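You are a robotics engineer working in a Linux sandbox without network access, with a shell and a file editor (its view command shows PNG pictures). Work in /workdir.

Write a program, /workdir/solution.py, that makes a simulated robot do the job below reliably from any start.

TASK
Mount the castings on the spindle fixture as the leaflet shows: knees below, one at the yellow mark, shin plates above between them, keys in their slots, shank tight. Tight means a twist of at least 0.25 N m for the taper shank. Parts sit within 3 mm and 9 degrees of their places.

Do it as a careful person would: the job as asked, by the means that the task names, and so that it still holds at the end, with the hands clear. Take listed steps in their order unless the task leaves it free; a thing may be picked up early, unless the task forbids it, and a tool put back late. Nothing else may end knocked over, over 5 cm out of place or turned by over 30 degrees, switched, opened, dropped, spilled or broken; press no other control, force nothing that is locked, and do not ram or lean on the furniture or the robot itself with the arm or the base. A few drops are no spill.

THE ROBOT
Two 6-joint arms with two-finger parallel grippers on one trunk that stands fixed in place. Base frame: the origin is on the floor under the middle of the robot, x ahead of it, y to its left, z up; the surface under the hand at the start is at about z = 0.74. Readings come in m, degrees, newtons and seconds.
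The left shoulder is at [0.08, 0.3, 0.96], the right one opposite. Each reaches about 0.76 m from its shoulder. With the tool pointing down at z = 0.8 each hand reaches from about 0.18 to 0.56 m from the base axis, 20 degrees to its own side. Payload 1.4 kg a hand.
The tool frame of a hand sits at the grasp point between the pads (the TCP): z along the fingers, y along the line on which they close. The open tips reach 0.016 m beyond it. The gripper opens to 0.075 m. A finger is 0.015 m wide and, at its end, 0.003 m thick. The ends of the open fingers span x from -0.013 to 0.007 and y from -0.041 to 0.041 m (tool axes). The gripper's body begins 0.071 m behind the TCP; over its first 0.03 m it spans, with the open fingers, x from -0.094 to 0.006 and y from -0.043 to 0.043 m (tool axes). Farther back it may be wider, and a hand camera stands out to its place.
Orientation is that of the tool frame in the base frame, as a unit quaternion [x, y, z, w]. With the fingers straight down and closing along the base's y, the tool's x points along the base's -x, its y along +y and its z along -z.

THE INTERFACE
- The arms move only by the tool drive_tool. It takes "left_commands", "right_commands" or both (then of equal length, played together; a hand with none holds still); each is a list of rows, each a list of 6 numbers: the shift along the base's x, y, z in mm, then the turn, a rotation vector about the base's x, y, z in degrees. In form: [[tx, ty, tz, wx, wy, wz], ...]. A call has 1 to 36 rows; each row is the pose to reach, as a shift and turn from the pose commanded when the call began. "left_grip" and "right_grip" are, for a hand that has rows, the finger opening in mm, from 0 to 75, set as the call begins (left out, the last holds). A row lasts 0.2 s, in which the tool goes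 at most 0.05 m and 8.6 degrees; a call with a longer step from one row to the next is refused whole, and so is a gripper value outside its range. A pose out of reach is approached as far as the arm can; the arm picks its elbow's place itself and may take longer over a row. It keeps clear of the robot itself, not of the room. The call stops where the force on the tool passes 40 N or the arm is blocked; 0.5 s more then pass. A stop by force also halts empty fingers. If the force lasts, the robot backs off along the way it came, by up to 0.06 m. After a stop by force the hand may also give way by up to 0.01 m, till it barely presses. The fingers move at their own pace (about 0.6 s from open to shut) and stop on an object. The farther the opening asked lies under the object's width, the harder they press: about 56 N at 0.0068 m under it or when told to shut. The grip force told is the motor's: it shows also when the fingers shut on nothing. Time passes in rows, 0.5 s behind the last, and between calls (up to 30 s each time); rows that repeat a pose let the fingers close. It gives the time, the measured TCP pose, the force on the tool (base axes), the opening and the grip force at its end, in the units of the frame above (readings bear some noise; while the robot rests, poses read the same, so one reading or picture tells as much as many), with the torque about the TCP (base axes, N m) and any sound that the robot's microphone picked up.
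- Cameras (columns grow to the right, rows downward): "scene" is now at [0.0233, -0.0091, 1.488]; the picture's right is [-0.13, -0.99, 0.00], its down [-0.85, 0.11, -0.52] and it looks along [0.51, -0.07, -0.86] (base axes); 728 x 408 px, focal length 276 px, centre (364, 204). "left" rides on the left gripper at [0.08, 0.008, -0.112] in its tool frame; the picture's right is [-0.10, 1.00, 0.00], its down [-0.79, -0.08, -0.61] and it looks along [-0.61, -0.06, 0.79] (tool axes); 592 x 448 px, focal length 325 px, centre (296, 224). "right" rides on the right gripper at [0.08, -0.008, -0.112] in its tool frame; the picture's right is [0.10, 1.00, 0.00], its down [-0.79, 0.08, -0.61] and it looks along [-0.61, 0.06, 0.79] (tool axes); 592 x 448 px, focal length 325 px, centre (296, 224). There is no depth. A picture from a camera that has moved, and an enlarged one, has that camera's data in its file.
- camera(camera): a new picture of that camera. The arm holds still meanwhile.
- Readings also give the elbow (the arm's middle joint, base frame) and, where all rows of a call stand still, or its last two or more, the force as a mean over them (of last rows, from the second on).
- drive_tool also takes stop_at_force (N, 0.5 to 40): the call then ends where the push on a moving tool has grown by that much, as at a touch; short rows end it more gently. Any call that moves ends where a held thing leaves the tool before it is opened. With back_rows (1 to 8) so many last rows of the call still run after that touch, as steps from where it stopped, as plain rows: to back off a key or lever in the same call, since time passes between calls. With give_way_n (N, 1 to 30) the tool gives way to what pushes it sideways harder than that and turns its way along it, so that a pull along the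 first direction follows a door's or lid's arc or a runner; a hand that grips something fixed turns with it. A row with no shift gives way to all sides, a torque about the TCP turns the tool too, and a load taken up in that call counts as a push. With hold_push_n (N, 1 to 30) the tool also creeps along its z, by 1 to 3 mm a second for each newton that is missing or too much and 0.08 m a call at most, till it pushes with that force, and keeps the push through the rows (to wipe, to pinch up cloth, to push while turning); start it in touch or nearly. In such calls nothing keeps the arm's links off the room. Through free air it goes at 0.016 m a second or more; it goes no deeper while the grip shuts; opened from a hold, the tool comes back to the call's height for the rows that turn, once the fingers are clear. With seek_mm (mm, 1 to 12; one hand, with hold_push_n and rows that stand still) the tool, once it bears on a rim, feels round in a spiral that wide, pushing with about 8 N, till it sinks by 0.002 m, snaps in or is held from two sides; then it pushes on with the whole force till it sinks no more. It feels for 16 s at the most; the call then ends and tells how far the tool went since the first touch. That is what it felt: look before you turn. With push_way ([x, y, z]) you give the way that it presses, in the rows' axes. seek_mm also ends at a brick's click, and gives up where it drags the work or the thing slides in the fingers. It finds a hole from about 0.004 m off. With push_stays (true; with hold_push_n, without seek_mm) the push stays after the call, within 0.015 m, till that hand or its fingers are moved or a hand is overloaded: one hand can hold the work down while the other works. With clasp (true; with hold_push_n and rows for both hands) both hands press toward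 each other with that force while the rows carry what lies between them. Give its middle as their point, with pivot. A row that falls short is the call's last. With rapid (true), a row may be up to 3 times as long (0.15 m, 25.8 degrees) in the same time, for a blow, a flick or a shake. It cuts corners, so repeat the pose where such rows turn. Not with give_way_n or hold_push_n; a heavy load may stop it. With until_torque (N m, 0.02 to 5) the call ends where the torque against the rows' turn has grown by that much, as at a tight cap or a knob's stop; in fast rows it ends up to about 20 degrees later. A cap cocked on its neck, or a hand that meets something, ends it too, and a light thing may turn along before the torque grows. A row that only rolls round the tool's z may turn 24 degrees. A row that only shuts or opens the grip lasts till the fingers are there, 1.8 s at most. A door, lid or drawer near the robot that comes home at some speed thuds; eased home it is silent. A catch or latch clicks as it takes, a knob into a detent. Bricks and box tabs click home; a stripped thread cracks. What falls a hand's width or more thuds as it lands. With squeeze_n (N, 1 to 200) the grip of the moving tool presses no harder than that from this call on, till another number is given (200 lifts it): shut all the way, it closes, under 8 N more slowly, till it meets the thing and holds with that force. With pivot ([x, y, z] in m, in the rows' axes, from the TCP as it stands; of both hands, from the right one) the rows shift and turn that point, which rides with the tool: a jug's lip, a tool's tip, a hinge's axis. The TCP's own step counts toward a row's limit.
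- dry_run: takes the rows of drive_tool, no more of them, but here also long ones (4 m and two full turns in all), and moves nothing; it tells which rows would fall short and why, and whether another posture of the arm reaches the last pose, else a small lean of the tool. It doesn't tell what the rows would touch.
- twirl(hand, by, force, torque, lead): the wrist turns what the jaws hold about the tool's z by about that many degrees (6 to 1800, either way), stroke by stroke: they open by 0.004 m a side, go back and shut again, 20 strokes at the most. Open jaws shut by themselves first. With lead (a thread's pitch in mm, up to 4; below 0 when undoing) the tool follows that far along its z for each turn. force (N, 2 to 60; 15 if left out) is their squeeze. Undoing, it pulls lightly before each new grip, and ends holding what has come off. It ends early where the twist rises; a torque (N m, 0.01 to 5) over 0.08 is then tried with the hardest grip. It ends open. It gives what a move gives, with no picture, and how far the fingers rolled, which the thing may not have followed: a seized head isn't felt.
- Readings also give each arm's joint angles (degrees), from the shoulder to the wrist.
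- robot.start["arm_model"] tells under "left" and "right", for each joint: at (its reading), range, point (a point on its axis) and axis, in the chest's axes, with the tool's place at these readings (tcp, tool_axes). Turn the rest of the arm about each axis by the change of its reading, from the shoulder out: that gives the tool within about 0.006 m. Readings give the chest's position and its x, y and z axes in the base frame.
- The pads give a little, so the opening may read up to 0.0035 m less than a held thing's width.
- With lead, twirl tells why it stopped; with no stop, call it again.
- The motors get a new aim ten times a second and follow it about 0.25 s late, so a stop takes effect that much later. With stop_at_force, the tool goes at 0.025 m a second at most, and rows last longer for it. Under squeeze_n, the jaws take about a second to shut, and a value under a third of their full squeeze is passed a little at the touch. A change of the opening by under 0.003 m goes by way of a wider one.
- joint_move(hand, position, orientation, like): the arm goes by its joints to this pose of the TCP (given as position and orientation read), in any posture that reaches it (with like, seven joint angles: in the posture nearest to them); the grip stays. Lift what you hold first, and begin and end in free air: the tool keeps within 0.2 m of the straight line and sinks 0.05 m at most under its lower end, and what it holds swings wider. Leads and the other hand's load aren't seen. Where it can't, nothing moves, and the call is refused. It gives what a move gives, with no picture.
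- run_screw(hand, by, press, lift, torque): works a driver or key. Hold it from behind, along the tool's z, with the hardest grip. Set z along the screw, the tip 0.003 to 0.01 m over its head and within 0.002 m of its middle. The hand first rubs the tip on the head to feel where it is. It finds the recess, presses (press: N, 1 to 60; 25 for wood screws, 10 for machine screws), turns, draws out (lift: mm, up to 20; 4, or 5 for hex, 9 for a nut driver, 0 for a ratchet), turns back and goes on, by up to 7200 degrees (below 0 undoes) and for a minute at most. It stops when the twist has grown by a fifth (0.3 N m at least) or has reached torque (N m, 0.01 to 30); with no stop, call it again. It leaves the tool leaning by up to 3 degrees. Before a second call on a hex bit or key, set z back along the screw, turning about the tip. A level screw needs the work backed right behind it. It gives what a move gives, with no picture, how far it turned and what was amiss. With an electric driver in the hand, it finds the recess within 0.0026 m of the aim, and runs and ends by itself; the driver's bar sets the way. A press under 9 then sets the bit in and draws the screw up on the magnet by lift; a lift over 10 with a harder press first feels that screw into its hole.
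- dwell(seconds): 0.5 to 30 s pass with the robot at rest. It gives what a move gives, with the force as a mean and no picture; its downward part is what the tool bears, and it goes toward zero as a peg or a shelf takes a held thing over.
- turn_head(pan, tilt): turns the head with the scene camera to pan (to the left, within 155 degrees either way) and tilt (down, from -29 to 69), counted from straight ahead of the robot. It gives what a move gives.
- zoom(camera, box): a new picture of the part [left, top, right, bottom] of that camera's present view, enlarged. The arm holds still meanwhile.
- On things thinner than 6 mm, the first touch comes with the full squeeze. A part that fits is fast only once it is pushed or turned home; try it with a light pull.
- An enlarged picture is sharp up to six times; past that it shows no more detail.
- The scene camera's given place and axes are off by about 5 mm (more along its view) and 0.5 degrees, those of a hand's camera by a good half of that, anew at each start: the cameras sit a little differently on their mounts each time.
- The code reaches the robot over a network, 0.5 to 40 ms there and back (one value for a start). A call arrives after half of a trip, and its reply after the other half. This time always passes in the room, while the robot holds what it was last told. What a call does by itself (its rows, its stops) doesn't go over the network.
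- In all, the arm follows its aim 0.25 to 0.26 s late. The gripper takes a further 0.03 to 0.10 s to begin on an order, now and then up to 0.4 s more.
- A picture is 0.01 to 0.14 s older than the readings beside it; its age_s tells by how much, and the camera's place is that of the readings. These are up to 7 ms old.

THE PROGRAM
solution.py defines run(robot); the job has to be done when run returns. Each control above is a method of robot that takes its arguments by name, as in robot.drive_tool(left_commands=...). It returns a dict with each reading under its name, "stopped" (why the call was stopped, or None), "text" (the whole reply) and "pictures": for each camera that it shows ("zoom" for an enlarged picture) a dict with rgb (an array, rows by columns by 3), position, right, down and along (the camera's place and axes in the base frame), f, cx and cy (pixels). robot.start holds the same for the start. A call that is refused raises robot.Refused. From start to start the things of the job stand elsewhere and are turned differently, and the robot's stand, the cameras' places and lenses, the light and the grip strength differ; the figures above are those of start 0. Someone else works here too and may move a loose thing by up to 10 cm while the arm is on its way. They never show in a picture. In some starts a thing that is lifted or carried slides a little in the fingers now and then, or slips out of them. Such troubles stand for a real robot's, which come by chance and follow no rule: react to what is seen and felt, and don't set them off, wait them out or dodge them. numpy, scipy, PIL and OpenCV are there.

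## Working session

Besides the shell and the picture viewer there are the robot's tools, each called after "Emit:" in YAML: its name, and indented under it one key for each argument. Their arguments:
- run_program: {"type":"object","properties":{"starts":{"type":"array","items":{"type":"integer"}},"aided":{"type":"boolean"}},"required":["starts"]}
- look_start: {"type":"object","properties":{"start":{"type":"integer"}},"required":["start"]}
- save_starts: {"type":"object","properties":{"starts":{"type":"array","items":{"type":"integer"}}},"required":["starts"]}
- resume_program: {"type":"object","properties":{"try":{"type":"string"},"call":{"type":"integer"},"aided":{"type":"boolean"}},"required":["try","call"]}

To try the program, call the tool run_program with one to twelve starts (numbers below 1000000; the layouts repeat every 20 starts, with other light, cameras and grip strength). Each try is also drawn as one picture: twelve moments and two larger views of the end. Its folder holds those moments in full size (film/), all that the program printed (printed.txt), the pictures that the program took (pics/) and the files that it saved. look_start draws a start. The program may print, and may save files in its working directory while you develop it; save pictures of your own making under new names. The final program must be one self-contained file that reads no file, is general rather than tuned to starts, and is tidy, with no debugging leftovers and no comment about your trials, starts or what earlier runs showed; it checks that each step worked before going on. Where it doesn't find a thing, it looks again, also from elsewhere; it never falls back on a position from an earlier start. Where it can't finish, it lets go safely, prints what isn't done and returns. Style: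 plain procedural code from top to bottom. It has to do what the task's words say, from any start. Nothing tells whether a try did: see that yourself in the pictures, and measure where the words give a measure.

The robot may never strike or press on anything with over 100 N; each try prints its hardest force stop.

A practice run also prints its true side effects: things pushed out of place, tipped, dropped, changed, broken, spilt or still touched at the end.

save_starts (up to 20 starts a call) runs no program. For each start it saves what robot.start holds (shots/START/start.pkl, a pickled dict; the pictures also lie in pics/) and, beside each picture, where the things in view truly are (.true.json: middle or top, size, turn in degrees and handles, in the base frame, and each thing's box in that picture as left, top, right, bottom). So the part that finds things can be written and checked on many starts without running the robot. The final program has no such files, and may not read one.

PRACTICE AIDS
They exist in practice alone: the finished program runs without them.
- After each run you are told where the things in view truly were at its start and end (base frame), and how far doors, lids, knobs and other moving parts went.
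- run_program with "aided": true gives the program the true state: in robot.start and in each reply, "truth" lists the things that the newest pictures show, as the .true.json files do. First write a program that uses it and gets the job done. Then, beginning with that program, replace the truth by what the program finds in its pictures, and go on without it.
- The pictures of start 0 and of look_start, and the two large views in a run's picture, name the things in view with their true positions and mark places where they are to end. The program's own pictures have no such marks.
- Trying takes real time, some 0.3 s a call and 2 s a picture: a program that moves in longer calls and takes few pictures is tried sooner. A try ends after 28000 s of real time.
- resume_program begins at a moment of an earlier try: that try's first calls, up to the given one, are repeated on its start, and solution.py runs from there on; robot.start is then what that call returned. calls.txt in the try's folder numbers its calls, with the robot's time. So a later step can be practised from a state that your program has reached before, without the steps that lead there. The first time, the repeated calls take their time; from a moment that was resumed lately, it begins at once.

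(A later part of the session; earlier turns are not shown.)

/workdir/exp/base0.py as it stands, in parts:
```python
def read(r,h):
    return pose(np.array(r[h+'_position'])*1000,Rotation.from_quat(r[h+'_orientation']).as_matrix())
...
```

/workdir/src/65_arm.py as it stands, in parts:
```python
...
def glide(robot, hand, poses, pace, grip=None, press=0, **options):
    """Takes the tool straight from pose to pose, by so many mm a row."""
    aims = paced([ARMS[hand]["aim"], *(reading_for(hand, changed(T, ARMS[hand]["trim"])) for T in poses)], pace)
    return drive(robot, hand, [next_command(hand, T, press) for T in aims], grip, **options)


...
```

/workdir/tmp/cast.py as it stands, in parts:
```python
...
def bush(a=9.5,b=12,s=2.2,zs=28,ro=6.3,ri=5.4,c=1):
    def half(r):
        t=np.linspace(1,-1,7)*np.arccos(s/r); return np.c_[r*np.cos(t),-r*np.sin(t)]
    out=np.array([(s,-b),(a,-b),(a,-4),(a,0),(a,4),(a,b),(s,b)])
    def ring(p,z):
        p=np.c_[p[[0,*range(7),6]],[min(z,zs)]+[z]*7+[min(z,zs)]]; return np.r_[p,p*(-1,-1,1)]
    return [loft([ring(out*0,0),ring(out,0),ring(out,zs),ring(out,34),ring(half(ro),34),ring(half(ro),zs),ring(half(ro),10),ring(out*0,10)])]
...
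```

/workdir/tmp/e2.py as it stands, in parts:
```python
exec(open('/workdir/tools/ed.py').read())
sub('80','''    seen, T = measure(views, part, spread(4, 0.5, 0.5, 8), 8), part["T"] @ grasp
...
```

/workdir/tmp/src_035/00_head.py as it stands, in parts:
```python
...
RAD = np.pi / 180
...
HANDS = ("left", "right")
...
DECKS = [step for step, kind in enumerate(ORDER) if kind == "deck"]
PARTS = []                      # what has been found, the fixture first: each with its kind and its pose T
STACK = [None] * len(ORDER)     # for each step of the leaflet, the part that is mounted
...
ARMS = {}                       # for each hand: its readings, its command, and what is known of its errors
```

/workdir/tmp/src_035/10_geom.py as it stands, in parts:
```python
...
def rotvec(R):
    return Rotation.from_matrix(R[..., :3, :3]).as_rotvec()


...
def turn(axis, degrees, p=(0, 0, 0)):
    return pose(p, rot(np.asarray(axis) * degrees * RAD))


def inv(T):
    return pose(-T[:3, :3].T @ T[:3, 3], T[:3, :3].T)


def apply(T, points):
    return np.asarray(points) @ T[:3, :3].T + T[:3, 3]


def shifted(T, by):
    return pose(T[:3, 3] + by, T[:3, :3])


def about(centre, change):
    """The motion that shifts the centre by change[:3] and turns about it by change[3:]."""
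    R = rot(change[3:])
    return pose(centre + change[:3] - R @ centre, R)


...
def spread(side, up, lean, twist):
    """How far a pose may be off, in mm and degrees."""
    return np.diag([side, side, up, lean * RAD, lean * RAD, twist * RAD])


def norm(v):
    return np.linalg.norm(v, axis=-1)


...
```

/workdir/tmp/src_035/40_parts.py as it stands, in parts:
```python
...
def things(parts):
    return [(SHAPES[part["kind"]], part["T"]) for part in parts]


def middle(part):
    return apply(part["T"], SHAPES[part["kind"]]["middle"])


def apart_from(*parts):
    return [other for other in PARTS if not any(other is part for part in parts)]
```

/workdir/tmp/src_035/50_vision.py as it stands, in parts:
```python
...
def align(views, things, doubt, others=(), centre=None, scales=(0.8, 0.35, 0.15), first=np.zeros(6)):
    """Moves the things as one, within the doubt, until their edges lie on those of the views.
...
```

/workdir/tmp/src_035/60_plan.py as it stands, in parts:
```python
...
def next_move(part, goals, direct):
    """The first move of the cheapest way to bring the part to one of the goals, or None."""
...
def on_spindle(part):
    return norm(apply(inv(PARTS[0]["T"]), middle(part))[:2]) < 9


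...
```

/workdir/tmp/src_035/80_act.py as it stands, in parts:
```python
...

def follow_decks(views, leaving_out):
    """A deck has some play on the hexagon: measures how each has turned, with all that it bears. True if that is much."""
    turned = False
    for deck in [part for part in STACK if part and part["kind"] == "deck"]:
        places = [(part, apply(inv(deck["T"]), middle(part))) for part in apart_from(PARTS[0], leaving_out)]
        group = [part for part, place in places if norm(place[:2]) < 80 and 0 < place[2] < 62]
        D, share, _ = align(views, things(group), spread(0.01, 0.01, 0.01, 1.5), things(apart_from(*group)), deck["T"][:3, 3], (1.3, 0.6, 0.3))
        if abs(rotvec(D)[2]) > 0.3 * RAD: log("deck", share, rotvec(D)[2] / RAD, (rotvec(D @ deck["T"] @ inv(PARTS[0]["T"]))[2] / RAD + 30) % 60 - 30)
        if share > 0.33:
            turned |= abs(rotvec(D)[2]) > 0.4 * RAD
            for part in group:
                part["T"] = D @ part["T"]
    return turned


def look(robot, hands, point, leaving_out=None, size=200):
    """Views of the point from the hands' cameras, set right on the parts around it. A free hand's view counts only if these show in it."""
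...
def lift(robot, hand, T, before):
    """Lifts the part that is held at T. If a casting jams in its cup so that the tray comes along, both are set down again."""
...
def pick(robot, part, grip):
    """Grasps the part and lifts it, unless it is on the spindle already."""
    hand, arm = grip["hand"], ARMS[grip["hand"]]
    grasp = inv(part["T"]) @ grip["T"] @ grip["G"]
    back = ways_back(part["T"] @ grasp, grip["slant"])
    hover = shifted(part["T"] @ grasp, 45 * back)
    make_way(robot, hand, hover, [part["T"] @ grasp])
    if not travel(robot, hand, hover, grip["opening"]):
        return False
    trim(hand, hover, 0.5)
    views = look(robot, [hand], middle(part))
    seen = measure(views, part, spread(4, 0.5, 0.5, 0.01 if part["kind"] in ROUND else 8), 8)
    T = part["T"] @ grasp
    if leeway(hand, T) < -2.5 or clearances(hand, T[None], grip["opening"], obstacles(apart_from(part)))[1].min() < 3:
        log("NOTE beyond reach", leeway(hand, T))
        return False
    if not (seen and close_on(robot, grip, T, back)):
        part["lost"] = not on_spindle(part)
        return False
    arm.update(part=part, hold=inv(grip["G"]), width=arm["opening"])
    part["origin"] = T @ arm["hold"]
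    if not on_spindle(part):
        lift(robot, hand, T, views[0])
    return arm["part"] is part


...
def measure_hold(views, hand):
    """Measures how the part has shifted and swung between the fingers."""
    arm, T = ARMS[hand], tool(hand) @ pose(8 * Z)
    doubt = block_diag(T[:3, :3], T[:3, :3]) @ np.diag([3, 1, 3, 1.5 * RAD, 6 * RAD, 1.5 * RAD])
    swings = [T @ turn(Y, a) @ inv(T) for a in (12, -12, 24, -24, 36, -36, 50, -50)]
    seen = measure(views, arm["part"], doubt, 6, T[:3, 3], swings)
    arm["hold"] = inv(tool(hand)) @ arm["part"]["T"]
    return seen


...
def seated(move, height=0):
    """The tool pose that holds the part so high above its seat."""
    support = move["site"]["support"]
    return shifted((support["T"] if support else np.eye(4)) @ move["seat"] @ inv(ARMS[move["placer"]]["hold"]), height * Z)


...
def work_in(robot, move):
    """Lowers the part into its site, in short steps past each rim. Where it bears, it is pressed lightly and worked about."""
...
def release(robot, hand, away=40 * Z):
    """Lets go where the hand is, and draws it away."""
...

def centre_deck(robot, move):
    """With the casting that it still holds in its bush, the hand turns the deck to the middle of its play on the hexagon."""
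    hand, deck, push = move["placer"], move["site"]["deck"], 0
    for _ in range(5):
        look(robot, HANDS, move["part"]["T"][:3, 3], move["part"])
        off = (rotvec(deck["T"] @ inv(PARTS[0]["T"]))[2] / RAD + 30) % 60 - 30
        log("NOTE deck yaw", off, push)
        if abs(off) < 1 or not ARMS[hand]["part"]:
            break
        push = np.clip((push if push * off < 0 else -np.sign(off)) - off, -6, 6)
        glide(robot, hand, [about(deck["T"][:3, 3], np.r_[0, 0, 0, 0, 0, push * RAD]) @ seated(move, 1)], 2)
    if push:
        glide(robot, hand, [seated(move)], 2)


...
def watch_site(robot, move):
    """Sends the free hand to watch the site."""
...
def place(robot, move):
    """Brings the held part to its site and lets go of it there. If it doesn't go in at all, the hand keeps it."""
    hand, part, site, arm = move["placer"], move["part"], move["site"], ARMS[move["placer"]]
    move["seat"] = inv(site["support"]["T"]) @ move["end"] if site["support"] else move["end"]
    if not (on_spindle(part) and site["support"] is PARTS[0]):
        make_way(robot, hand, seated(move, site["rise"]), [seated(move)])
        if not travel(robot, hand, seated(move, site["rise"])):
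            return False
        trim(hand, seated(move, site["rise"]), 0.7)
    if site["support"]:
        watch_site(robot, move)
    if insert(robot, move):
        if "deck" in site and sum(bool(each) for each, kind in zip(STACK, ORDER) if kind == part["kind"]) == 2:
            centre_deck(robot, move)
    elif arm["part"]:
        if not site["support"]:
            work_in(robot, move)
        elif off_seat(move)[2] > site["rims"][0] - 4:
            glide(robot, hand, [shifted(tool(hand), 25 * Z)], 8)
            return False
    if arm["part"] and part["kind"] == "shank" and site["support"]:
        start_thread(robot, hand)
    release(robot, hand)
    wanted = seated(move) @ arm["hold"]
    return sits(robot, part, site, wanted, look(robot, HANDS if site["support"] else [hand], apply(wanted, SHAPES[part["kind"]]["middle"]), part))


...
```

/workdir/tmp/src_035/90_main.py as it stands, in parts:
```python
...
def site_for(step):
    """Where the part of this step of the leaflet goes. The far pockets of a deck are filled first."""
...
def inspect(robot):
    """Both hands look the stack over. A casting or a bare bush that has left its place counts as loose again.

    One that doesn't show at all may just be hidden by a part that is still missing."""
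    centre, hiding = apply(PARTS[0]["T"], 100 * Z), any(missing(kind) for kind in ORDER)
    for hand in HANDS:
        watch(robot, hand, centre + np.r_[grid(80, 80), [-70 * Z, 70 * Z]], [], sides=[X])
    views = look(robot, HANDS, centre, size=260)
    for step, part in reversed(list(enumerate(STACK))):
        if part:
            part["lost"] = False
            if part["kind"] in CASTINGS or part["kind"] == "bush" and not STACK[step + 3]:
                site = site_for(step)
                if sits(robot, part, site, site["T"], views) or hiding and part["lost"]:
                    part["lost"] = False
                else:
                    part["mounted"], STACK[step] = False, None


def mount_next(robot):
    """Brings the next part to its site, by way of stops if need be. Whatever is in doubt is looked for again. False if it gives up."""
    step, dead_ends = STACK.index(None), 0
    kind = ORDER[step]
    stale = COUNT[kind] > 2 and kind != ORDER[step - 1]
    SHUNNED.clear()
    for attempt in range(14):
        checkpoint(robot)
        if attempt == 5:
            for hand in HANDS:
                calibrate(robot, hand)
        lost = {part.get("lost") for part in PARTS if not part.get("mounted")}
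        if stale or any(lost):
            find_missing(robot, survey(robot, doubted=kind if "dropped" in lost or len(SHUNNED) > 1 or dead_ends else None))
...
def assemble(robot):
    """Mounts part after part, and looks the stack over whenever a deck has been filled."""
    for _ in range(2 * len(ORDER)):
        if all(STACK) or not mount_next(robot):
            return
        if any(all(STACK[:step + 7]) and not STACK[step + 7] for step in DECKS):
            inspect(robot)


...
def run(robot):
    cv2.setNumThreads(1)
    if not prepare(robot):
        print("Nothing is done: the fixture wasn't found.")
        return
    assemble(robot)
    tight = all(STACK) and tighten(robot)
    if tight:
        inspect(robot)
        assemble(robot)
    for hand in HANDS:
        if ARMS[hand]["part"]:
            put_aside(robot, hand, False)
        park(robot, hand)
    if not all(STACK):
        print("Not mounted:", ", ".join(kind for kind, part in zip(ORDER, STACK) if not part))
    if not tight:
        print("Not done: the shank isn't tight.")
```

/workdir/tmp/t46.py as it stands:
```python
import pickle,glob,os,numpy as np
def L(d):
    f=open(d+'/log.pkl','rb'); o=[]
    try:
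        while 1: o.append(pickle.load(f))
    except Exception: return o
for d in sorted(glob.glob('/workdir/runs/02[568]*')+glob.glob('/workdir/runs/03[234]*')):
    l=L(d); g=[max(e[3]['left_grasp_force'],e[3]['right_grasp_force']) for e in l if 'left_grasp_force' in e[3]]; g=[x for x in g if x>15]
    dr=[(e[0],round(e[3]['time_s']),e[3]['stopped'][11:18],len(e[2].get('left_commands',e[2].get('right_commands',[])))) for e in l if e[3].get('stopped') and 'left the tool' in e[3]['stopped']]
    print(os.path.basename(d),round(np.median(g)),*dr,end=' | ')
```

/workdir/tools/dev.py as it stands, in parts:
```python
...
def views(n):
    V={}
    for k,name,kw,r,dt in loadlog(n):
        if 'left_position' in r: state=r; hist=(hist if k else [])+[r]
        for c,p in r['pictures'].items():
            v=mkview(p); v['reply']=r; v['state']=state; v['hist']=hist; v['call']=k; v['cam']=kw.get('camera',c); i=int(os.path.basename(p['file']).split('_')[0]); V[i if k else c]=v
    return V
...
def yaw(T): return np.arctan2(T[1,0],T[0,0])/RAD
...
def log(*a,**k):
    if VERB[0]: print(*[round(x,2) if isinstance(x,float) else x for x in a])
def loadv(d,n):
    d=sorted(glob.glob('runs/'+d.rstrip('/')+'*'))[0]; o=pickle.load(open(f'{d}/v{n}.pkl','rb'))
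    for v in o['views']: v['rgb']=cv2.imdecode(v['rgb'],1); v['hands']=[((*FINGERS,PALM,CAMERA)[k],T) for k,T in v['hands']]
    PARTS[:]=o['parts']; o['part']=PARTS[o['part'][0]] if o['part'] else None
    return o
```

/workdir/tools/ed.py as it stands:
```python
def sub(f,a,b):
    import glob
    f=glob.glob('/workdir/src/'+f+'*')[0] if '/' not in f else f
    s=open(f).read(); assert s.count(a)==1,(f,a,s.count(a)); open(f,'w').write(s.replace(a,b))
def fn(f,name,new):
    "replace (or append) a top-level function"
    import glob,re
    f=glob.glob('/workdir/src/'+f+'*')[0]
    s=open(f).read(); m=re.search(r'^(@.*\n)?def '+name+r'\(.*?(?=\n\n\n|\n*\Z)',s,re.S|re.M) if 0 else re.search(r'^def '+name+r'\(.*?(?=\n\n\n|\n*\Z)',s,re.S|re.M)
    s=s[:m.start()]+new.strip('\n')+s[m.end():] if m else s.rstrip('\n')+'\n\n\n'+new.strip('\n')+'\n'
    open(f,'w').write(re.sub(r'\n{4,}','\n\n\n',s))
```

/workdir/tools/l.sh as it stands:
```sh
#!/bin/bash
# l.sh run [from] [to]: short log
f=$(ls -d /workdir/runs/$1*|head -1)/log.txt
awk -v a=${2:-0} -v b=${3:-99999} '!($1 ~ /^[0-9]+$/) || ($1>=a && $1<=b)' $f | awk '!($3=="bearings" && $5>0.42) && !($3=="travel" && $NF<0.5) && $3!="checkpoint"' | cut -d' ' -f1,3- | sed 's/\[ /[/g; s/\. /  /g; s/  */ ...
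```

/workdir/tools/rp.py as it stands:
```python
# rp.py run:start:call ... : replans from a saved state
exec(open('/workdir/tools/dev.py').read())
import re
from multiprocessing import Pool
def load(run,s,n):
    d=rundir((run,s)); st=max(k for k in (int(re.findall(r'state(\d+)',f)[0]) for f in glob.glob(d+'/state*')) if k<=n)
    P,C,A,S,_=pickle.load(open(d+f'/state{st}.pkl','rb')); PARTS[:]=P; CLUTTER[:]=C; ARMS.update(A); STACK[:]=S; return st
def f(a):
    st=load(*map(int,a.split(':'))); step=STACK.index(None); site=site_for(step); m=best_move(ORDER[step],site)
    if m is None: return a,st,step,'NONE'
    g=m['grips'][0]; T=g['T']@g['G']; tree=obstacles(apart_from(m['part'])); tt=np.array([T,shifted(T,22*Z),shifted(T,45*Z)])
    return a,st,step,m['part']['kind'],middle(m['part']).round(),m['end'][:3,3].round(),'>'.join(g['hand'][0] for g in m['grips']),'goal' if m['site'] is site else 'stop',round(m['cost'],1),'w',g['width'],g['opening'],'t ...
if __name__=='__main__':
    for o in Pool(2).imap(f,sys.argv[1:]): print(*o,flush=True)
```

```bash
cd /workdir; cat > tmp/t48.py <<'E'
exec(open('/workdir/tools/dev.py').read())
exec(open('/workdir/tmp/t46.py').read().split('for d in')[0])
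from multiprocessing import Pool
def f(d):
    l=L('runs/'+d); tr={}; cur={}
    for e in l:
        for t in e[3].get('truth') or []:
            if t['name']=='star deck':
                z=t['centre'][2]; k=0 if abs(z-.782)<.002 else 1 if abs(z-.872)<.002 else None; cur[k]=(t['yaw']+60)%60-30
        tr[e[0]]=dict(cur)
    out=[]; seen=set()
    for x in open('runs/'+d+'/log.txt'):
        w=x.split()
        if w[2]=='measure' and w[3] in('shin','knee') and w[0] not in seen:
            seen.add(w[0]); o=loadv(d,w[-1][1:]); views=o['views']
            if len(views)!=2 or not o['part'] or norm(o['part']['T'][:2,3]-PARTS[0]['T'][:2,3])>90: continue
            decks=sorted([p for p in PARTS if p['kind']=='deck' and p['mounted']],key=lambda p:p['T'][2,3]); s=''
            if sum(p['kind']==w[3] and bool(p['mounted']) for p in PARTS)<2: continue
            deck=decks[-1]; k=len(decks)-1
            group=[p for p in apart_from(PARTS[0],o['part']) for pl in [apply(inv(deck['T']),middle(p))] if norm(pl[:2])<80 and 0<pl[2]<62]
            y0=(rotvec(deck["T"] @ inv(PARTS[0]["T"]))[2] / RAD + 30) % 60 - 30
            for vs in (views[:1],views[1:],views):
                r=[]
                for g in ([PARTS[0]],group):
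                    D,share,firm=align(vs,things(g),spread(0.01,0.01,0.01,1.5),things(apart_from(*g)),deck['T'][:3,3],(1.3,0.6,0.3)); r.append((rotvec(D)[2]/RAD,share,1/np.sqrt(firm[5,5]+1)/RAD))
                s+=' | %.1f fix %.1f %.2f sd%.2f'%(y0+r[1][0]-r[0][0],*r[0])
            out.append('%s %s k%d true %.0f est %.1f'%(d[-3:],w[0],k,tr[int(w[0])].get(k,99),y0)+s)
    return out[-5:]
for o in Pool(2).imap(f,sys.argv[1:]): print(*o,sep='\n',flush=True)
E
timeout 500 python3 -u tmp/t48.py 035_start131 035_start130 033_start67 032_start82 035_start124 035_start136| head -40
```

```text
131 532 k1 true 3 est 0.4 | -2.2 fix 2.6 0.31 sd0.69 | 2.9 fix -0.8 0.52 sd0.09 | 1.3 fix -0.9 0.41 sd0.09
131 546 k1 true 3 est 0.9 | -0.4 fix 1.4 0.48 sd0.68 | 2.7 fix -1.8 0.68 sd0.11 | 2.5 fix -1.5 0.62 sd0.10
131 559 k1 true 3 est 1.1 | 1.7 fix -0.6 0.52 sd0.67 | 2.8 fix -1.7 0.65 sd0.19 | 2.6 fix -1.4 0.61 sd0.15
131 563 k1 true 3 est 1.4 | 2.2 fix -0.8 0.49 sd0.11 | 3.1 fix -2.1 0.61 sd0.10 | 2.6 fix -1.4 0.53 sd0.06
131 808 k1 true 3 est 1.4 | 2.2 fix -0.7 0.50 sd0.10 | 3.1 fix -1.7 0.65 sd0.09 | 2.6 fix -1.2 0.54 sd0.05
130 309 k0 true -1 est -0.7 | -0.0 fix -0.8 0.68 sd0.22 | -0.0 fix -0.7 0.66 sd0.09 | -0.1 fix -0.7 0.65 sd0.08
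130 542 k1 true 1 est 0.8 | 1.0 fix -0.3 0.65 sd0.11 | -0.4 fix 1.1 0.57 sd0.85 | 1.2 fix -0.4 0.60 sd0.11
130 554 k1 true 2 est 1.1 | 1.6 fix -0.5 0.65 sd0.20 | -0.6 fix 1.7 0.56 sd0.85 | 1.7 fix -0.6 0.61 sd0.19
130 558 k1 true 2 est 1.1 | 2.9 fix -1.8 0.62 sd0.20 | 2.2 fix -1.0 0.55 sd0.09 | 2.5 fix -1.4 0.58 sd0.08
130 791 k1 true 2 est 1.6 | 1.0 fix 0.6 0.62 sd0.19 | 2.2 fix -0.6 0.59 sd0.07 | 1.8 fix -0.2 0.60 sd0.06
t67 557 k1 true -1 est -0.2 | -0.9 fix -0.5 0.55 sd0.22 | 1.6 fix -1.7 0.49 sd3.17 | 0.6 fix -0.8 0.52 sd0.21
t67 568 k1 true -1 est -0.9 | -1.0 fix 0.3 0.64 sd0.08 | -1.5 fix 0.5 0.55 sd0.22 | -1.1 fix 0.3 0.59 sd0.07
t67 586 k1 true -2 est -1.0 | -1.7 fix 0.3 0.70 sd0.07 | -1.1 fix 0.2 0.56 sd0.39 | -1.3 fix 0.2 0.61 sd0.07
t67 590 k1 true -2 est -1.3 | -1.6 fix 0.2 0.67 sd0.17 | -1.6 fix 0.4 0.54 sd0.10 | -1.6 fix 0.3 0.60 sd0.08
t67 817 k1 true -2 est -1.7 | -2.2 fix 0.5 0.66 sd0.09 | -1.9 fix 0.2 0.62 sd0.08 | -1.9 fix 0.2 0.61 sd0.05
t82 330 k0 true -2 est -0.1 | -1.7 fix 1.1 0.61 sd0.14 | -1.4 fix 1.6 0.56 sd0.11 | -1.2 fix 1.1 0.57 sd0.08
t82 585 k1 true -1 est -0.3 | -0.3 fix -0.1 0.67 sd0.12 | -1.3 fix 0.8 0.55 sd0.60 | -0.4 fix -0.1 0.59 sd0.12
t82 598 k1 true -1 est -0.4 | -1.0 fix 0.7 0.56 sd0.12 | -0.6 fix 0.1 0.53 sd0.62 | -1.2 fix 0.8 0.55 sd0.11
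t82 602 k1 true -1 est -0.2 | -1.5 fix 1.4 0.62 sd0.11 | -1.3 fix 1.1 0.56 sd0.10 | -1.2 fix 1.0 0.57 sd0.06
t82 853 k1 true -2 est -1.1 | -1.9 fix 0.9 0.67 sd0.09 | -1.7 fix 0.4 0.61 sd0.08 | -1.6 fix 0.5 0.63 sd0.05
124 518 k1 true 0 est -0.5 | -0.4 fix -0.3 0.73 sd0.09 | -2.7 fix 2.2 0.51 sd0.61 | -0.4 fix -0.2 0.57 sd0.08
124 532 k1 true 0 est -0.5 | -0.5 fix 0.0 0.64 sd0.10 | -0.1 fix -0.5 0.50 sd1.03 | -0.4 fix -0.1 0.61 sd0.10
124 545 k1 true 0 est -0.5 | -0.7 fix 0.2 0.66 sd0.10 | 0.0 fix -0.6 0.55 sd0.99 | -0.6 fix 0.1 0.64 sd0.09
124 549 k1 true 0 est -0.7 | -0.0 fix -0.7 0.55 sd0.06 | -0.5 fix -0.2 0.46 sd0.31 | -0.6 fix -0.1 0.51 sd0.06
124 785 k1 true 0 est -1.0 | -0.8 fix -0.1 0.58 sd0.05 | -0.5 fix -0.5 0.56 sd0.12 | -0.3 fix -0.7 0.57 sd0.05
136 340 k0 true 0 est -0.1 | -0.5 fix 0.3 0.69 sd0.29 | -0.3 fix 0.2 0.63 sd0.11 | -0.3 fix 0.3 0.65 sd0.10
136 564 k1 true 2 est 2.8 | 4.4 fix -1.5 0.57 sd0.27 | 2.1 fix 0.6 0.48 sd0.13 | 2.8 fix 0.1 0.47 sd0.12
136 582 k1 true 0 est 0.5 | 1.4 fix -0.9 0.52 sd0.44 | 0.3 fix 0.2 0.52 sd0.12 | 0.4 fix 0.1 0.49 sd0.11
136 586 k1 true 0 est 0.5 | -0.4 fix 0.9 0.63 sd0.27 | 0.7 fix -0.2 0.57 sd0.10 | 0.8 fix -0.4 0.56 sd0.07
136 808 k1 true 0 est -0.6 | -1.0 fix 0.3 0.67 sd0.21 | 0.0 fix -0.7 0.65 sd0.08 | 0.3 fix -0.9 0.62 sd0.06
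```

```bash
cd /workdir; cat > tools/err.py <<'E'
exec(open('/workdir/tmp/t46.py').read().split('for d in')[0])
import sys
for d in sorted(x for r in sys.argv[1:] for x in glob.glob('/workdir/runs/'+r+'*')):
    l=L(d); T=[t for e in l[-12:] for t in e[3].get('truth') or []]
    c=[t['centre'] for t in T if t['name'] in('collar','spacer tube') and t['centre'][2]>.82]
    if not c: continue
    c=np.mean(c,0)*1000; c=np.array([round((c[0]+1.7)/50)*50-1.7,round(c[1]/50)*50]); E={}
    for t in T:
        if 'knee' in t['name'] or 'shin' in t['name']:
            p=np.array(t['centre'][:2])*1000-c; a=round(np.degrees(np.arctan2(p[1],p[0]))/60)*60%360; r=69.3
            E[a]=(np.linalg.norm(p-r*np.array([np.cos(np.radians(a)),np.sin(np.radians(a))])),(t['yaw']-a-90+180)%360-180,t['tilt'])
    print(os.path.basename(d),*['%.1f/%.0f/%.0f'%E[a] for a in sorted(E)])
E
python3 tools/err.py 035 033 | head -30
```

```text
033_start108 1.1/0/0 1.4/1/3 0.4/0/0 2.2/1/3 0.7/2/0 2.3/2/3
033_start109 1.1/0/0 1.5/-1/3 1.0/-1/0 1.0/0/3 0.4/-2/0 1.4/-1/3
033_start60 0.4/1/0 0.1/1/3 1.1/0/0 1.4/0/3 0.4/0/0 0.1/1/3
033_start63 1.1/-3/0 0.1/0/3 2.4/-2/0 1.0/0/3 2.8/-2/0 1.0/0/3
033_start65 1.2/2/0 150.5/174/73 0.0/-1/3 1.7/2/0 0.1/1/3
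033_start67 3.0/-2/0 1.0/1/3 2.5/-1/0 1.0/0/3 2.8/-2/0 0.1/1/3
033_start69 1.1/0/0 1.0/-1/3 1.2/1/0 1.0/1/3 1.7/2/0 1.0/1/3
033_start76 1.1/-1/0 0.1/0/3 1.7/0/0 1.0/1/3 1.7/-3/0 1.0/0/3
033_start88 0.4/0/0 0.1/0/3 1.7/2/0 0.0/1/3 1.0/0/0 1.0/0/2
035_start120 0.4/0/0 0.1/1/3 1.0/-1/0 1.0/1/3 0.7/1/0 0.1/0/3
035_start121 0.6/3/0 0.1/0/3 1.7/0/0 0.0/0/3 1.0/2/0 0.1/0/3
035_start122 2.0/1/0 1.4/1/3 1.2/0/0 1.0/1/3 1.7/0/0 0.1/1/3
035_start124 1.2/4/0 1.1/0/3 0.4/-1/0 0.0/-1/3 0.7/1/0 1.4/0/3
035_start125 0.4/-1/0 1.1/-1/3 1.0/1/0 1.0/-1/3 0.4/-1/0 1.0/0/3
035_start130 3.0/1/0 1.1/-1/3 3.3/1/0 1.0/-1/3 2.5/0/0 0.1/-1/3
035_start131 3.1/2/0 2.2/2/4 3.3/1/0 1.0/1/3 4.8/2/0 0.1/1/3
035_start133 1.1/1/0 1.0/-1/5 1.2/1/0 2.0/-1/3 1.0/4/0 2.2/-2/3
035_start135 0.4/2/0 2.2/0/3 0.7/0/0 0.0/0/3 0.4/0/0 1.1/1/3
035_start136 1.1/0/0 0.1/0/3 0.4/-1/0 0.0/-1/3 0.7/0/0 1.0/0/3
```

```bash
cd /workdir; cat > tmp/t49.py <<'E'
exec(open('/workdir/tools/dev.py').read())
exec(open('/workdir/tmp/t46.py').read().split('for d in')[0])
from multiprocessing import Pool
from collections import Counter
def f(d):
    l=L('runs/'+d); tr={}; cur={}
    for e in l:
        for t in e[3].get('truth') or []:
            if t['name']=='star deck':
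                z=t['centre'][2]; k=0 if abs(z-.782)<.002 else 1 if abs(z-.872)<.002 else None; cur[k]=(t['yaw']+60)%60-30
        tr[e[0]]=dict(cur)
    out=[]; W=[x.split() for x in open('runs/'+d+'/log.txt') if ' measure knee' in x]; C=Counter(w[0] for w in W)
    for call in [c for c in C if C[c]==3]:
            w=[w for w in W if w[0]==call][-1]; o=loadv(d,w[-1][1:]); views=o['views']
            if len(views)!=2: continue
            decks=sorted([p for p in PARTS if p['kind']=='deck' and p['mounted']],key=lambda p:p['T'][2,3])
            for k,deck in enumerate(decks):
              group=[p for p in apart_from(PARTS[0]) for pl in [apply(inv(deck['T']),middle(p))] if norm(pl[:2])<80 and 0<pl[2]<62]
              y0=(rotvec(deck["T"] @ inv(PARTS[0]["T"]))[2] / RAD + 30) % 60 - 30; row=[tr[int(call)][k],y0]
              for S in (spread(0.01,0.01,0.01,1.5),spread(1,1,0.3,1.5),spread(2,2,1,2)):
                for vs in (views[:1],views[1:],views):
                  r=[rotvec(align(vs,things(g),S,things(apart_from(*g)),g[0]['T'][:3,3] if len(g)==1 else deck['T'][:3,3],(1.3,0.6,0.3,0.3))[0])[2]/RAD for g in ([PARTS[0]],group)]
                  row.append(y0+r[1]-r[0])
              out.append(row)
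    return out
R=np.array([r for o in Pool(2).map(f,[os.path.basename(d) for d in glob.glob('runs/035*')]+['033_start63','033_start67','033_start108','032_start82']) for r in o]); np.save('tmp/yaw.npy',R)
print(len(R),'est',(R[:,1]-R[:,0]).std())
for k in (2,5,8): print('l-r sd',(R[:,k]-R[:,k+1]).std(),'mean err',(R[:,k:k+2].mean(1)-R[:,0]).std(),abs(R[:,k:k+2].mean(1)-R[:,0]).max(),'joint',(R[:,k+2]-R[:,0]).std(),abs(R[:,k+2]-R[:,0]).max(),(R[:,k+2]-R[:,0]).mean())
E
timeout 550 python3 -u tmp/t49.py | head -40
```

```text
70 est 0.6715307276604461
l-r sd 0.7285011470748853 mean err 0.44893616527802915 1.3949239992929168 joint 0.449357511991438 1.1621768975925875 0.08589117390841032
l-r sd 0.41895772444861373 mean err 0.38625714644879044 1.0519870718515687 joint 0.38781642802313443 0.8351410487362021 0.10011003451307743
l-r sd 0.5399869061100002 mean err 0.403621551056217 1.3036253547126808 joint 0.3963052333238601 0.8891055704338398 0.10851419764041186
```

```bash
cd /workdir; tools/l.sh 035_start122 430 452 | cut -c1-130 | grep -v watch; echo; tools/l.sh 035_start120 201 234 | cut -c1-130| grep -v watch; echo; tools/l.sh 035_start125 86 101 | cut -c1-130| grep -v watch; timeout 100 python3 tools/v.py 035_start122 $(grep -E "^(43[0-9]|44[0-9]) .*measure" runs/035_start122/log.txt | grep -o '#[0-9]*' | tr -d '#' | paste -sd,) 3 400
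```

```text
430 deck 0.59 0.61 1.77
430 measure bush 0.61 [-1.1 0.6 -0.3] [0.7 -0.5 0.6] #65
430 way round bush 189.9 126.53
430 PLACED bush [-0.9 0.9 -0.3] [0.7 -0.6 0.5]
430 MOVE 11 bush l stop 13.5 19.0 [757.5 162.6 757.1] tilt 55.0
433 measure bush 0.74 [-0.1 0 0.1] [-0.1 -0.5 -0.5] #66
434 pick off [0.4 1.5 -0 ]
435 width 18.4 19.0 [-0.1 1.5 -0.6]
436 lifted bush [-0.5 -1.3 0.6] [0.9 -0.9 1.6 0 0 0.7]
441 measure bush 0.66 [-7.2 -0.4 -2.6] [1.9 21.7 -4 ] #67
441 off [-12.2 -0 6.6 2.2 21.7 -3.9] [3.5 -0.8 2 -0.3 -0.3 0.1]
441 NOTE swung [2.3 21.7 3.9] -26.94 -7.6
442 down -1.36 [-1.3 6.1 -4 2 3.5 0.3]
446 measure bush 0.59 [4.4 2.5 0.9] [1.2 -0.2 -1.8] #68
446 way round bush 80.5 18.28
446 PLACED bush [8.1 2.7 0.4] [1.1 0.4 -1.9]
446 MOVE 11 bush r goal 0.42 19.0 [413 122.3 757.4] tilt 55.01
449 measure bush 0.76 [7.2 0.3 -0.2] [-0.6 -0.7 4.4] #69

201 measure knee 0.61 [-0.2 1.4 -0.4] [-3.2 -0.9 1.6] #31
201 PLACED knee [0.3 -0.4 -0.4] [-3.2 -0.9 1.6]
201 MOVE 4 knee r goal 1.54 50.6 [429.4 -98.9 822 ] tilt 15.45
204 measure knee 0.59 [0.4 -0.6 0.4] [-0.9 0.6 -0.9] #32
205 pick off [-1.2 -0.3 -1.6]
206 width 50.3 50.6 [-1.3 0.2 -2.4]
207 lifted knee [-0.7 -0.4 -0.3] [-0.4 0.2 0.9 -0 -0 -0.1]
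212 measure bush 0.7 [-0.2 0.3 -0.1] [-0.2 0 0 ] #33
212 measure knee 0.56 [0.5 -1.3 1.7] [-1 0.8 0.7] #34
212 off [1.8 -1.8 35.1 -0.8 0.5 0.3] [0.2 0.7 2.4 0.1 -0.5 0 ]
213 settled [-0 -0.7 26.1 -0.2 -0.1 -0.2]
214 down 18.8 [0 -0.6 15.9 -0.1 -0.3 -0.1]
215 down 2 [-0.5 -0.2 1.6 0.1 -0.2 -0.4]
220 measure knee 0.62 [2.4 -3.8 0.8] [7 4.6 -0.6] #35
220 PLACED knee [-0.3 0.3 1.1] [7 4.6 -0.6]
230 measure knee 0.6 [2.2 -3.8 0.6] [7.7 2.7 -0.8] #36
230 PLACED knee [0.7 0.6 0.9] [7.7 2.7 -0.8]
230 NOTE failed
230 MOVE 4 knee r goal 1.31 48.0 [534.5 -163.8 816.8] tilt 60.21
232 measure knee 0.61 [-0.7 1.8 -1 ] [0 -0.2 1 ] #37

86 measure bush 0.67 [-0.1 0.3 0.3] [-0.5 -0.4 -0 ] #11
86 way round bush 215.51 142.68
86 PLACED bush [0 0.1 0.3] [-0.5 -0.4 -0.1]
86 MOVE 2 bush r stop 3.37 24.0 [345.9 -112.9 757 ] tilt 30.0
88 measure bush 0.79 [-0.2 0 -0 ] [0.3 -0.6 1 ] #12
89 pick off [-0.4 -0 -0.4]
90 width 23.5 24.0 [-0.4 0 -0.4]
91 lifted bush [0.2 -0.3 -0.6] [0.3 0.3 0.6 0 -0.1 0.1]
95 measure bush 0.61 [9.3 9.9 -1.4] [14 -13.1 -0.1] #13
95 off [11.6 13.9 9.2 13.1 -13.3 0.3] [0.5 -0.2 0.7 0.2 0.1 -0.2]
95 NOTE swung [-0.3 -19.2 0.6] 20.0 26.05
96 down 1.16 [-1.8 -1.5 -1.3 -0 0.7 -0.1]
100 measure bush 0.32 [-2 -2.1 0.1] [0.7 -1.1 0.5] #14
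100 PLACED bush [0 0 0.] [0 0 0.]
```

View /workdir/tmp/a.png

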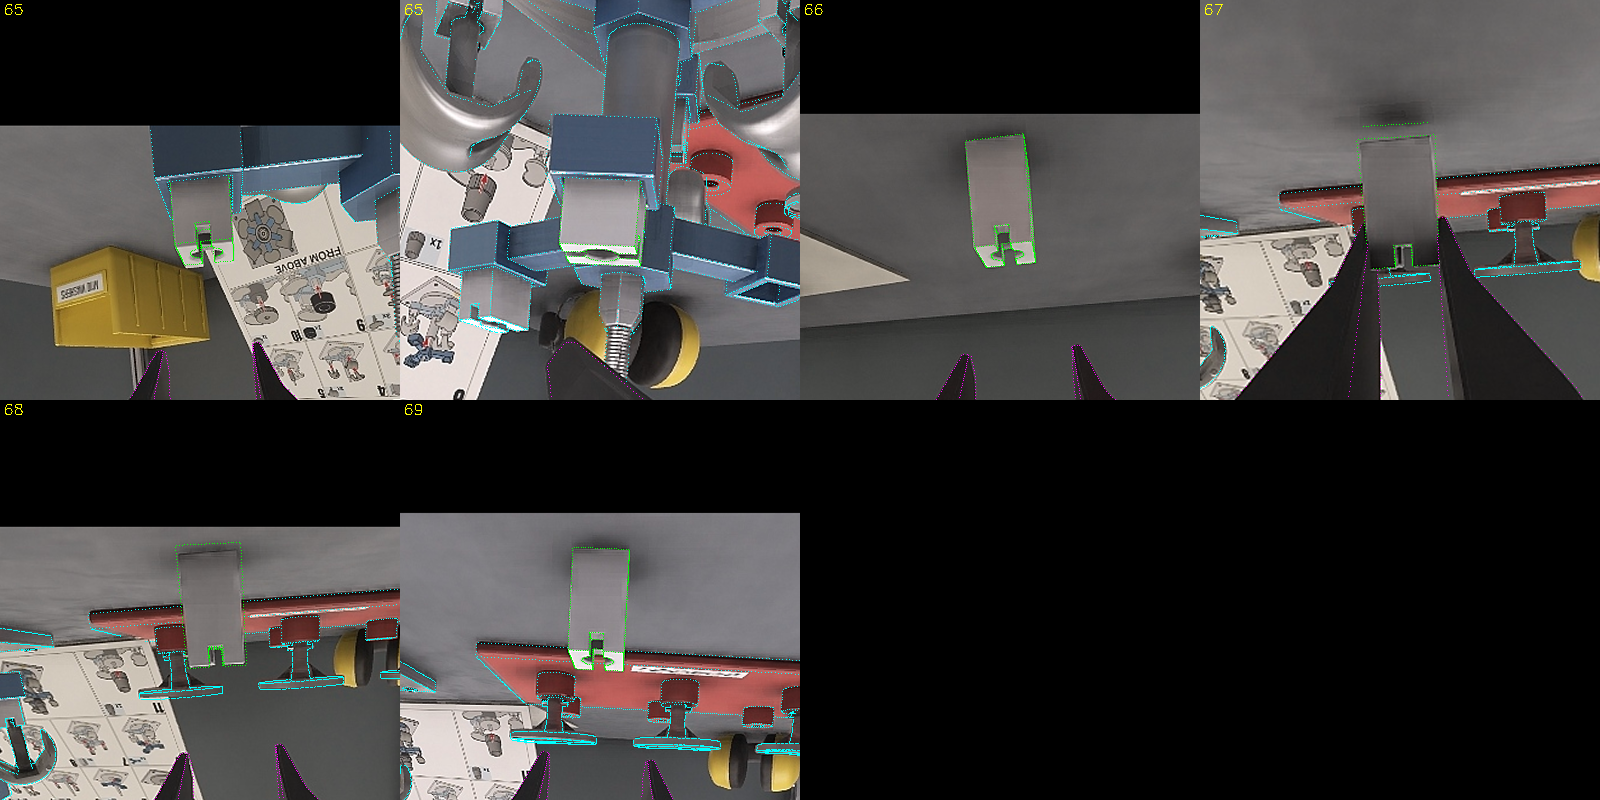

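```bash
cd /workdir; cat > tmp/e.py <<'E'
exec(open('tools/ed.py').read())
fn('80','follow_decks','''def with_load(deck, leaving_out=None):
    """The deck and all that it bears."""
    places = [(part, apply(inv(deck["T"]), middle(part))) for part in apart_from(PARTS[0], leaving_out)]
    return [part for part, place in places if norm(place[:2]) < 80 and 0 < place[2] < 62]


def follow_decks(views, leaving_out):
    """A deck has some play on the hexagon: measures how each has turned. True if that is much."""
    turned = False
    for deck in filter(None, (STACK[step] for step in DECKS)):
        group = with_load(deck, leaving_out)
        D, share, _ = align(views, things(group), spread(0.01, 0.01, 0.01, 1.5), things(apart_from(*group)), deck["T"][:3, 3], (1.3, 0.6, 0.3))
        if abs(rotvec(D)[2]) > 0.3 * RAD: log("deck", share, rotvec(D)[2] / RAD, (rotvec(D @ deck["T"] @ inv(PARTS[0]["T"]))[2] / RAD + 30) % 60 - 30)
        if share > 0.33:
            turned |= abs(rotvec(D)[2]) > 0.4 * RAD
            for part in group:
                part["T"] = D @ part["T"]
    return turned


def deck_turn(views, deck, leaving_out=None):
    """By how many degrees a deck stands off the middle of its play, against the fixture's plate in the same views."""
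    plate, top = (align(views, things(group), spread(1, 1, 0.3, 1.5), things(apart_from(*group)), T[:3, 3], (1.3, 0.6, 0.3, 0.3))[0] @ T
                  for group, T in ((PARTS[:1], PARTS[0]["T"]), (with_load(deck, leaving_out), deck["T"])))
    log("NOTE deck yaw", (rotvec(top @ inv(plate))[2] / RAD + 30) % 60 - 30)
    return (rotvec(top @ inv(plate))[2] / RAD + 30) % 60 - 30
''')
fn('80','centre_deck','''def centre_deck(robot, move):
    """With the casting that it holds in its bush, the hand turns the deck to the middle of its play on the hexagon."""
    hand, part, deck, push = move["placer"], move["part"], move["site"]["deck"], 0
    for _ in range(5):
        off = deck_turn(look(robot, HANDS, apply(PARTS[0]["T"], 85 * Z), part, 260), deck, part)
        if abs(off) < 0.9 or not ARMS[hand]["part"]:
            break
        push = np.clip((push if push * off < 0 else -np.sign(off)) - off, -6, 6)
        glide(robot, hand, [about(deck["T"][:3, 3], np.r_[0, 0, 0, 0, 0, push * RAD]) @ seated(move, 1)], 2)
    if push:
        glide(robot, hand, [seated(move)], 2)
''')
sub('80','''        if not site["support"]:
            work_in(robot, move)
''','''        if not site["support"]:
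            arm["hold"] = inv(move["grips"][-1]["G"])
            work_in(robot, move)
''')
sub('80','''    swings = [T @ turn(Y, a) @ inv(T) for a in (12, -12, 24, -24, 36, -36, 50, -50)]
''','''    swings = [T @ turn(Y, a) @ inv(T) for a in (12, -12, 24, -24, 36, -36, 50, -50) if len(views) > 1 or arm["part"]["kind"] != "bush"]
''')
sub('80','''    """Measures how the part has shifted and swung between the fingers."""''','''    """Measures how the part has shifted and swung between the fingers. A single view can't tell a wide swing of a bush."""''')
sub('80','''    """Grasps the part and lifts it, unless it is on the spindle already."""''','''    """Grasps the part and lifts it, unless it is on the spindle or mounted already."""''')
sub('80','''    if not on_spindle(part):
        lift(''','''    if not (on_spindle(part) or part.get("mounted")):
        lift(''')
fn('80','recentre','''def recentre(robot, move):
    """Takes hold of a mounted casting once more, to centre its deck."""
    move["seat"] = inv(move["site"]["support"]["T"]) @ move["end"]
    if pick(robot, move["part"], move["grips"][0]):
        watch_site(robot, move)
        centre_deck(robot, move)
        release(robot, move["placer"])
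''')
sub('90','''                    part["mounted"], STACK[step] = False, None
''','''                    part["mounted"], STACK[step] = False, None
    return views


def review(robot):
    """Looks the stack over, and centres a full deck anew if it has been turned."""
    views = inspect(robot)
    for step in DECKS * 2:
        if all(STACK[:step + 7]) and abs(deck_turn(views, STACK[step])) > 1.3:
            moves = filter(None, [next_move(STACK[k], [site_for(k)], True) for k in range(step + 4, step + 7)])
            move = min(moves, key=lambda move: move["cost"], default=None)
            log("NOTE recentre", step, move and move["cost"])
            if move and move["cost"] < 5:
                recentre(robot, move)
                views = inspect(robot)
''')
sub('90','''        if any(all(STACK[:step + 7]) and not STACK[step + 7] for step in DECKS):
            inspect(robot)''','''        if any(all(STACK[:step + 7]) and not STACK[step + 7] for step in DECKS):
            review(robot)''')
sub('90','''    if tight:
        inspect(robot)''','''    if tight:
        review(robot)''')
E
python3 tmp/e.py; cat > tmp/t50.py <<'E'
exec(open('/workdir/tools/rp.py').read().split("def f(a)")[0])
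def f(s):
    load(35,s,9999); site=site_for(17); sh=[p for p in PARTS if p['kind']=='shank'][0]; sh.update(T=shifted(site['T'],-8.8*Z),mounted=True); STACK[17]=sh; out=[]
    for k in (4,5,6,12,13,14):
        m=next_move(STACK[k],[site_for(k)],True); out.append(m and '%s %.1f w%d t%d'%(m['placer'][0],m['cost'],m['grips'][0]['width'],np.arccos(-(m['end']@m['grips'][0]['G'])[2,2])/RAD))
    return s,out
for o in Pool(2).imap(f,(130,131,124,122)): print(o)
E
timeout 300 python3 -u tmp/t50.py | head; tools/l.sh 035_start121 409 441 | cut -c1-130| grep -v watch | head -24; timeout 100 python3 tools/v.py 035_start121 68,70 2 400
```

```text
(130, [None, None, 'r 0.2 w50 t54', 'l 0.7 w36 t80', 'l 0.1 w36 t60', 'r 0.0 w36 t57'])
(131, [None, None, 'r 0.2 w50 t50', 'r 9.4 w36 t89', 'r 0.0 w36 t55', 'r 0.2 w59 t30'])
(124, [None, None, 'l 0.1 w50 t56', 'r 1.5 w36 t79', 'l 0.0 w36 t55', 'r 0.1 w36 t57'])
(122, [None, None, 'r 0.2 w50 t50', 'l 20.2 w36 t90', 'l 0.1 w36 t57', 'r 0.0 w36 t57'])
409 deck 0.53 0.39 -0.44
409 deck 0.62 -0.59 0.92
409 measure shin 0.65 [1.6 0.2 0.5] [1 -0.4 -1.1] #65
409 PLACED shin [1.7 0.6 0.5] [1 -0.4 -1.1]
409 MOVE 12 shin l goal 0.48 36.8 [466.9 111 902.1] tilt 69.57
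411 measure shin 0.52 [-11.2 6.8 -0.6] [-0.6 -0.6 -7.8] #66
415 pick off [-1 -0.8 -0.3]
416 width 34.7 36.8 [-1.9 -1.3 -0.8]
417 lifted shin [-0.9 -1.6 -1.7] [-0.3 -1 1.2 -0.1 0.1 0.1]
422 measure bush 0.63 [0 -0.1 -0.1] [-0.2 0 0.7] #67
422 measure shin 0.34 [2.2 -7.3 -1.1] [-21 -4.4 1.6] #68
422 off [0.6 1 31.7 0.5 0.7 -0.7] [-0.1 0.1 2.1 -0.1 -0.2 0.2]
423 NOTE aside True 0.0
429 measure bush 0.68 [0.1 -0.1 0 ] [0.4 -0.3 1.3] #69
429 measure shin 0.4 [9.5 -3.7 2.5] [7.7 2.6 5.1] #70
429 off [8.5 0.3 27.7 7.7 2.9 4.3] [1.3 -1.5 2.2 -0.2 -0.1 -0 ]
429 NOTE swung [-6.6 6.1 3.3] 8.02 24.37
432 settled [0.9 1.7 20.5 0.1 -0.3 0.3]
433 down 12.7 [3 -0.6 18 -0.2 -1.4 -0.1]
434 eased [-7.5 2.6 2.5 1.2 2.8 -0.2]
435 down -2.5 [4.4 1.3 7.5 -0.4 -1.9 0.7]
436 eased [-2.7 2.8 0.9 0.7 1.1 0.3]
441 deck 0.49 0.65 0.17
441 measure shin 0.63 [-0.8 0.1 0.1] [1 -0.4 1.1] #71
```

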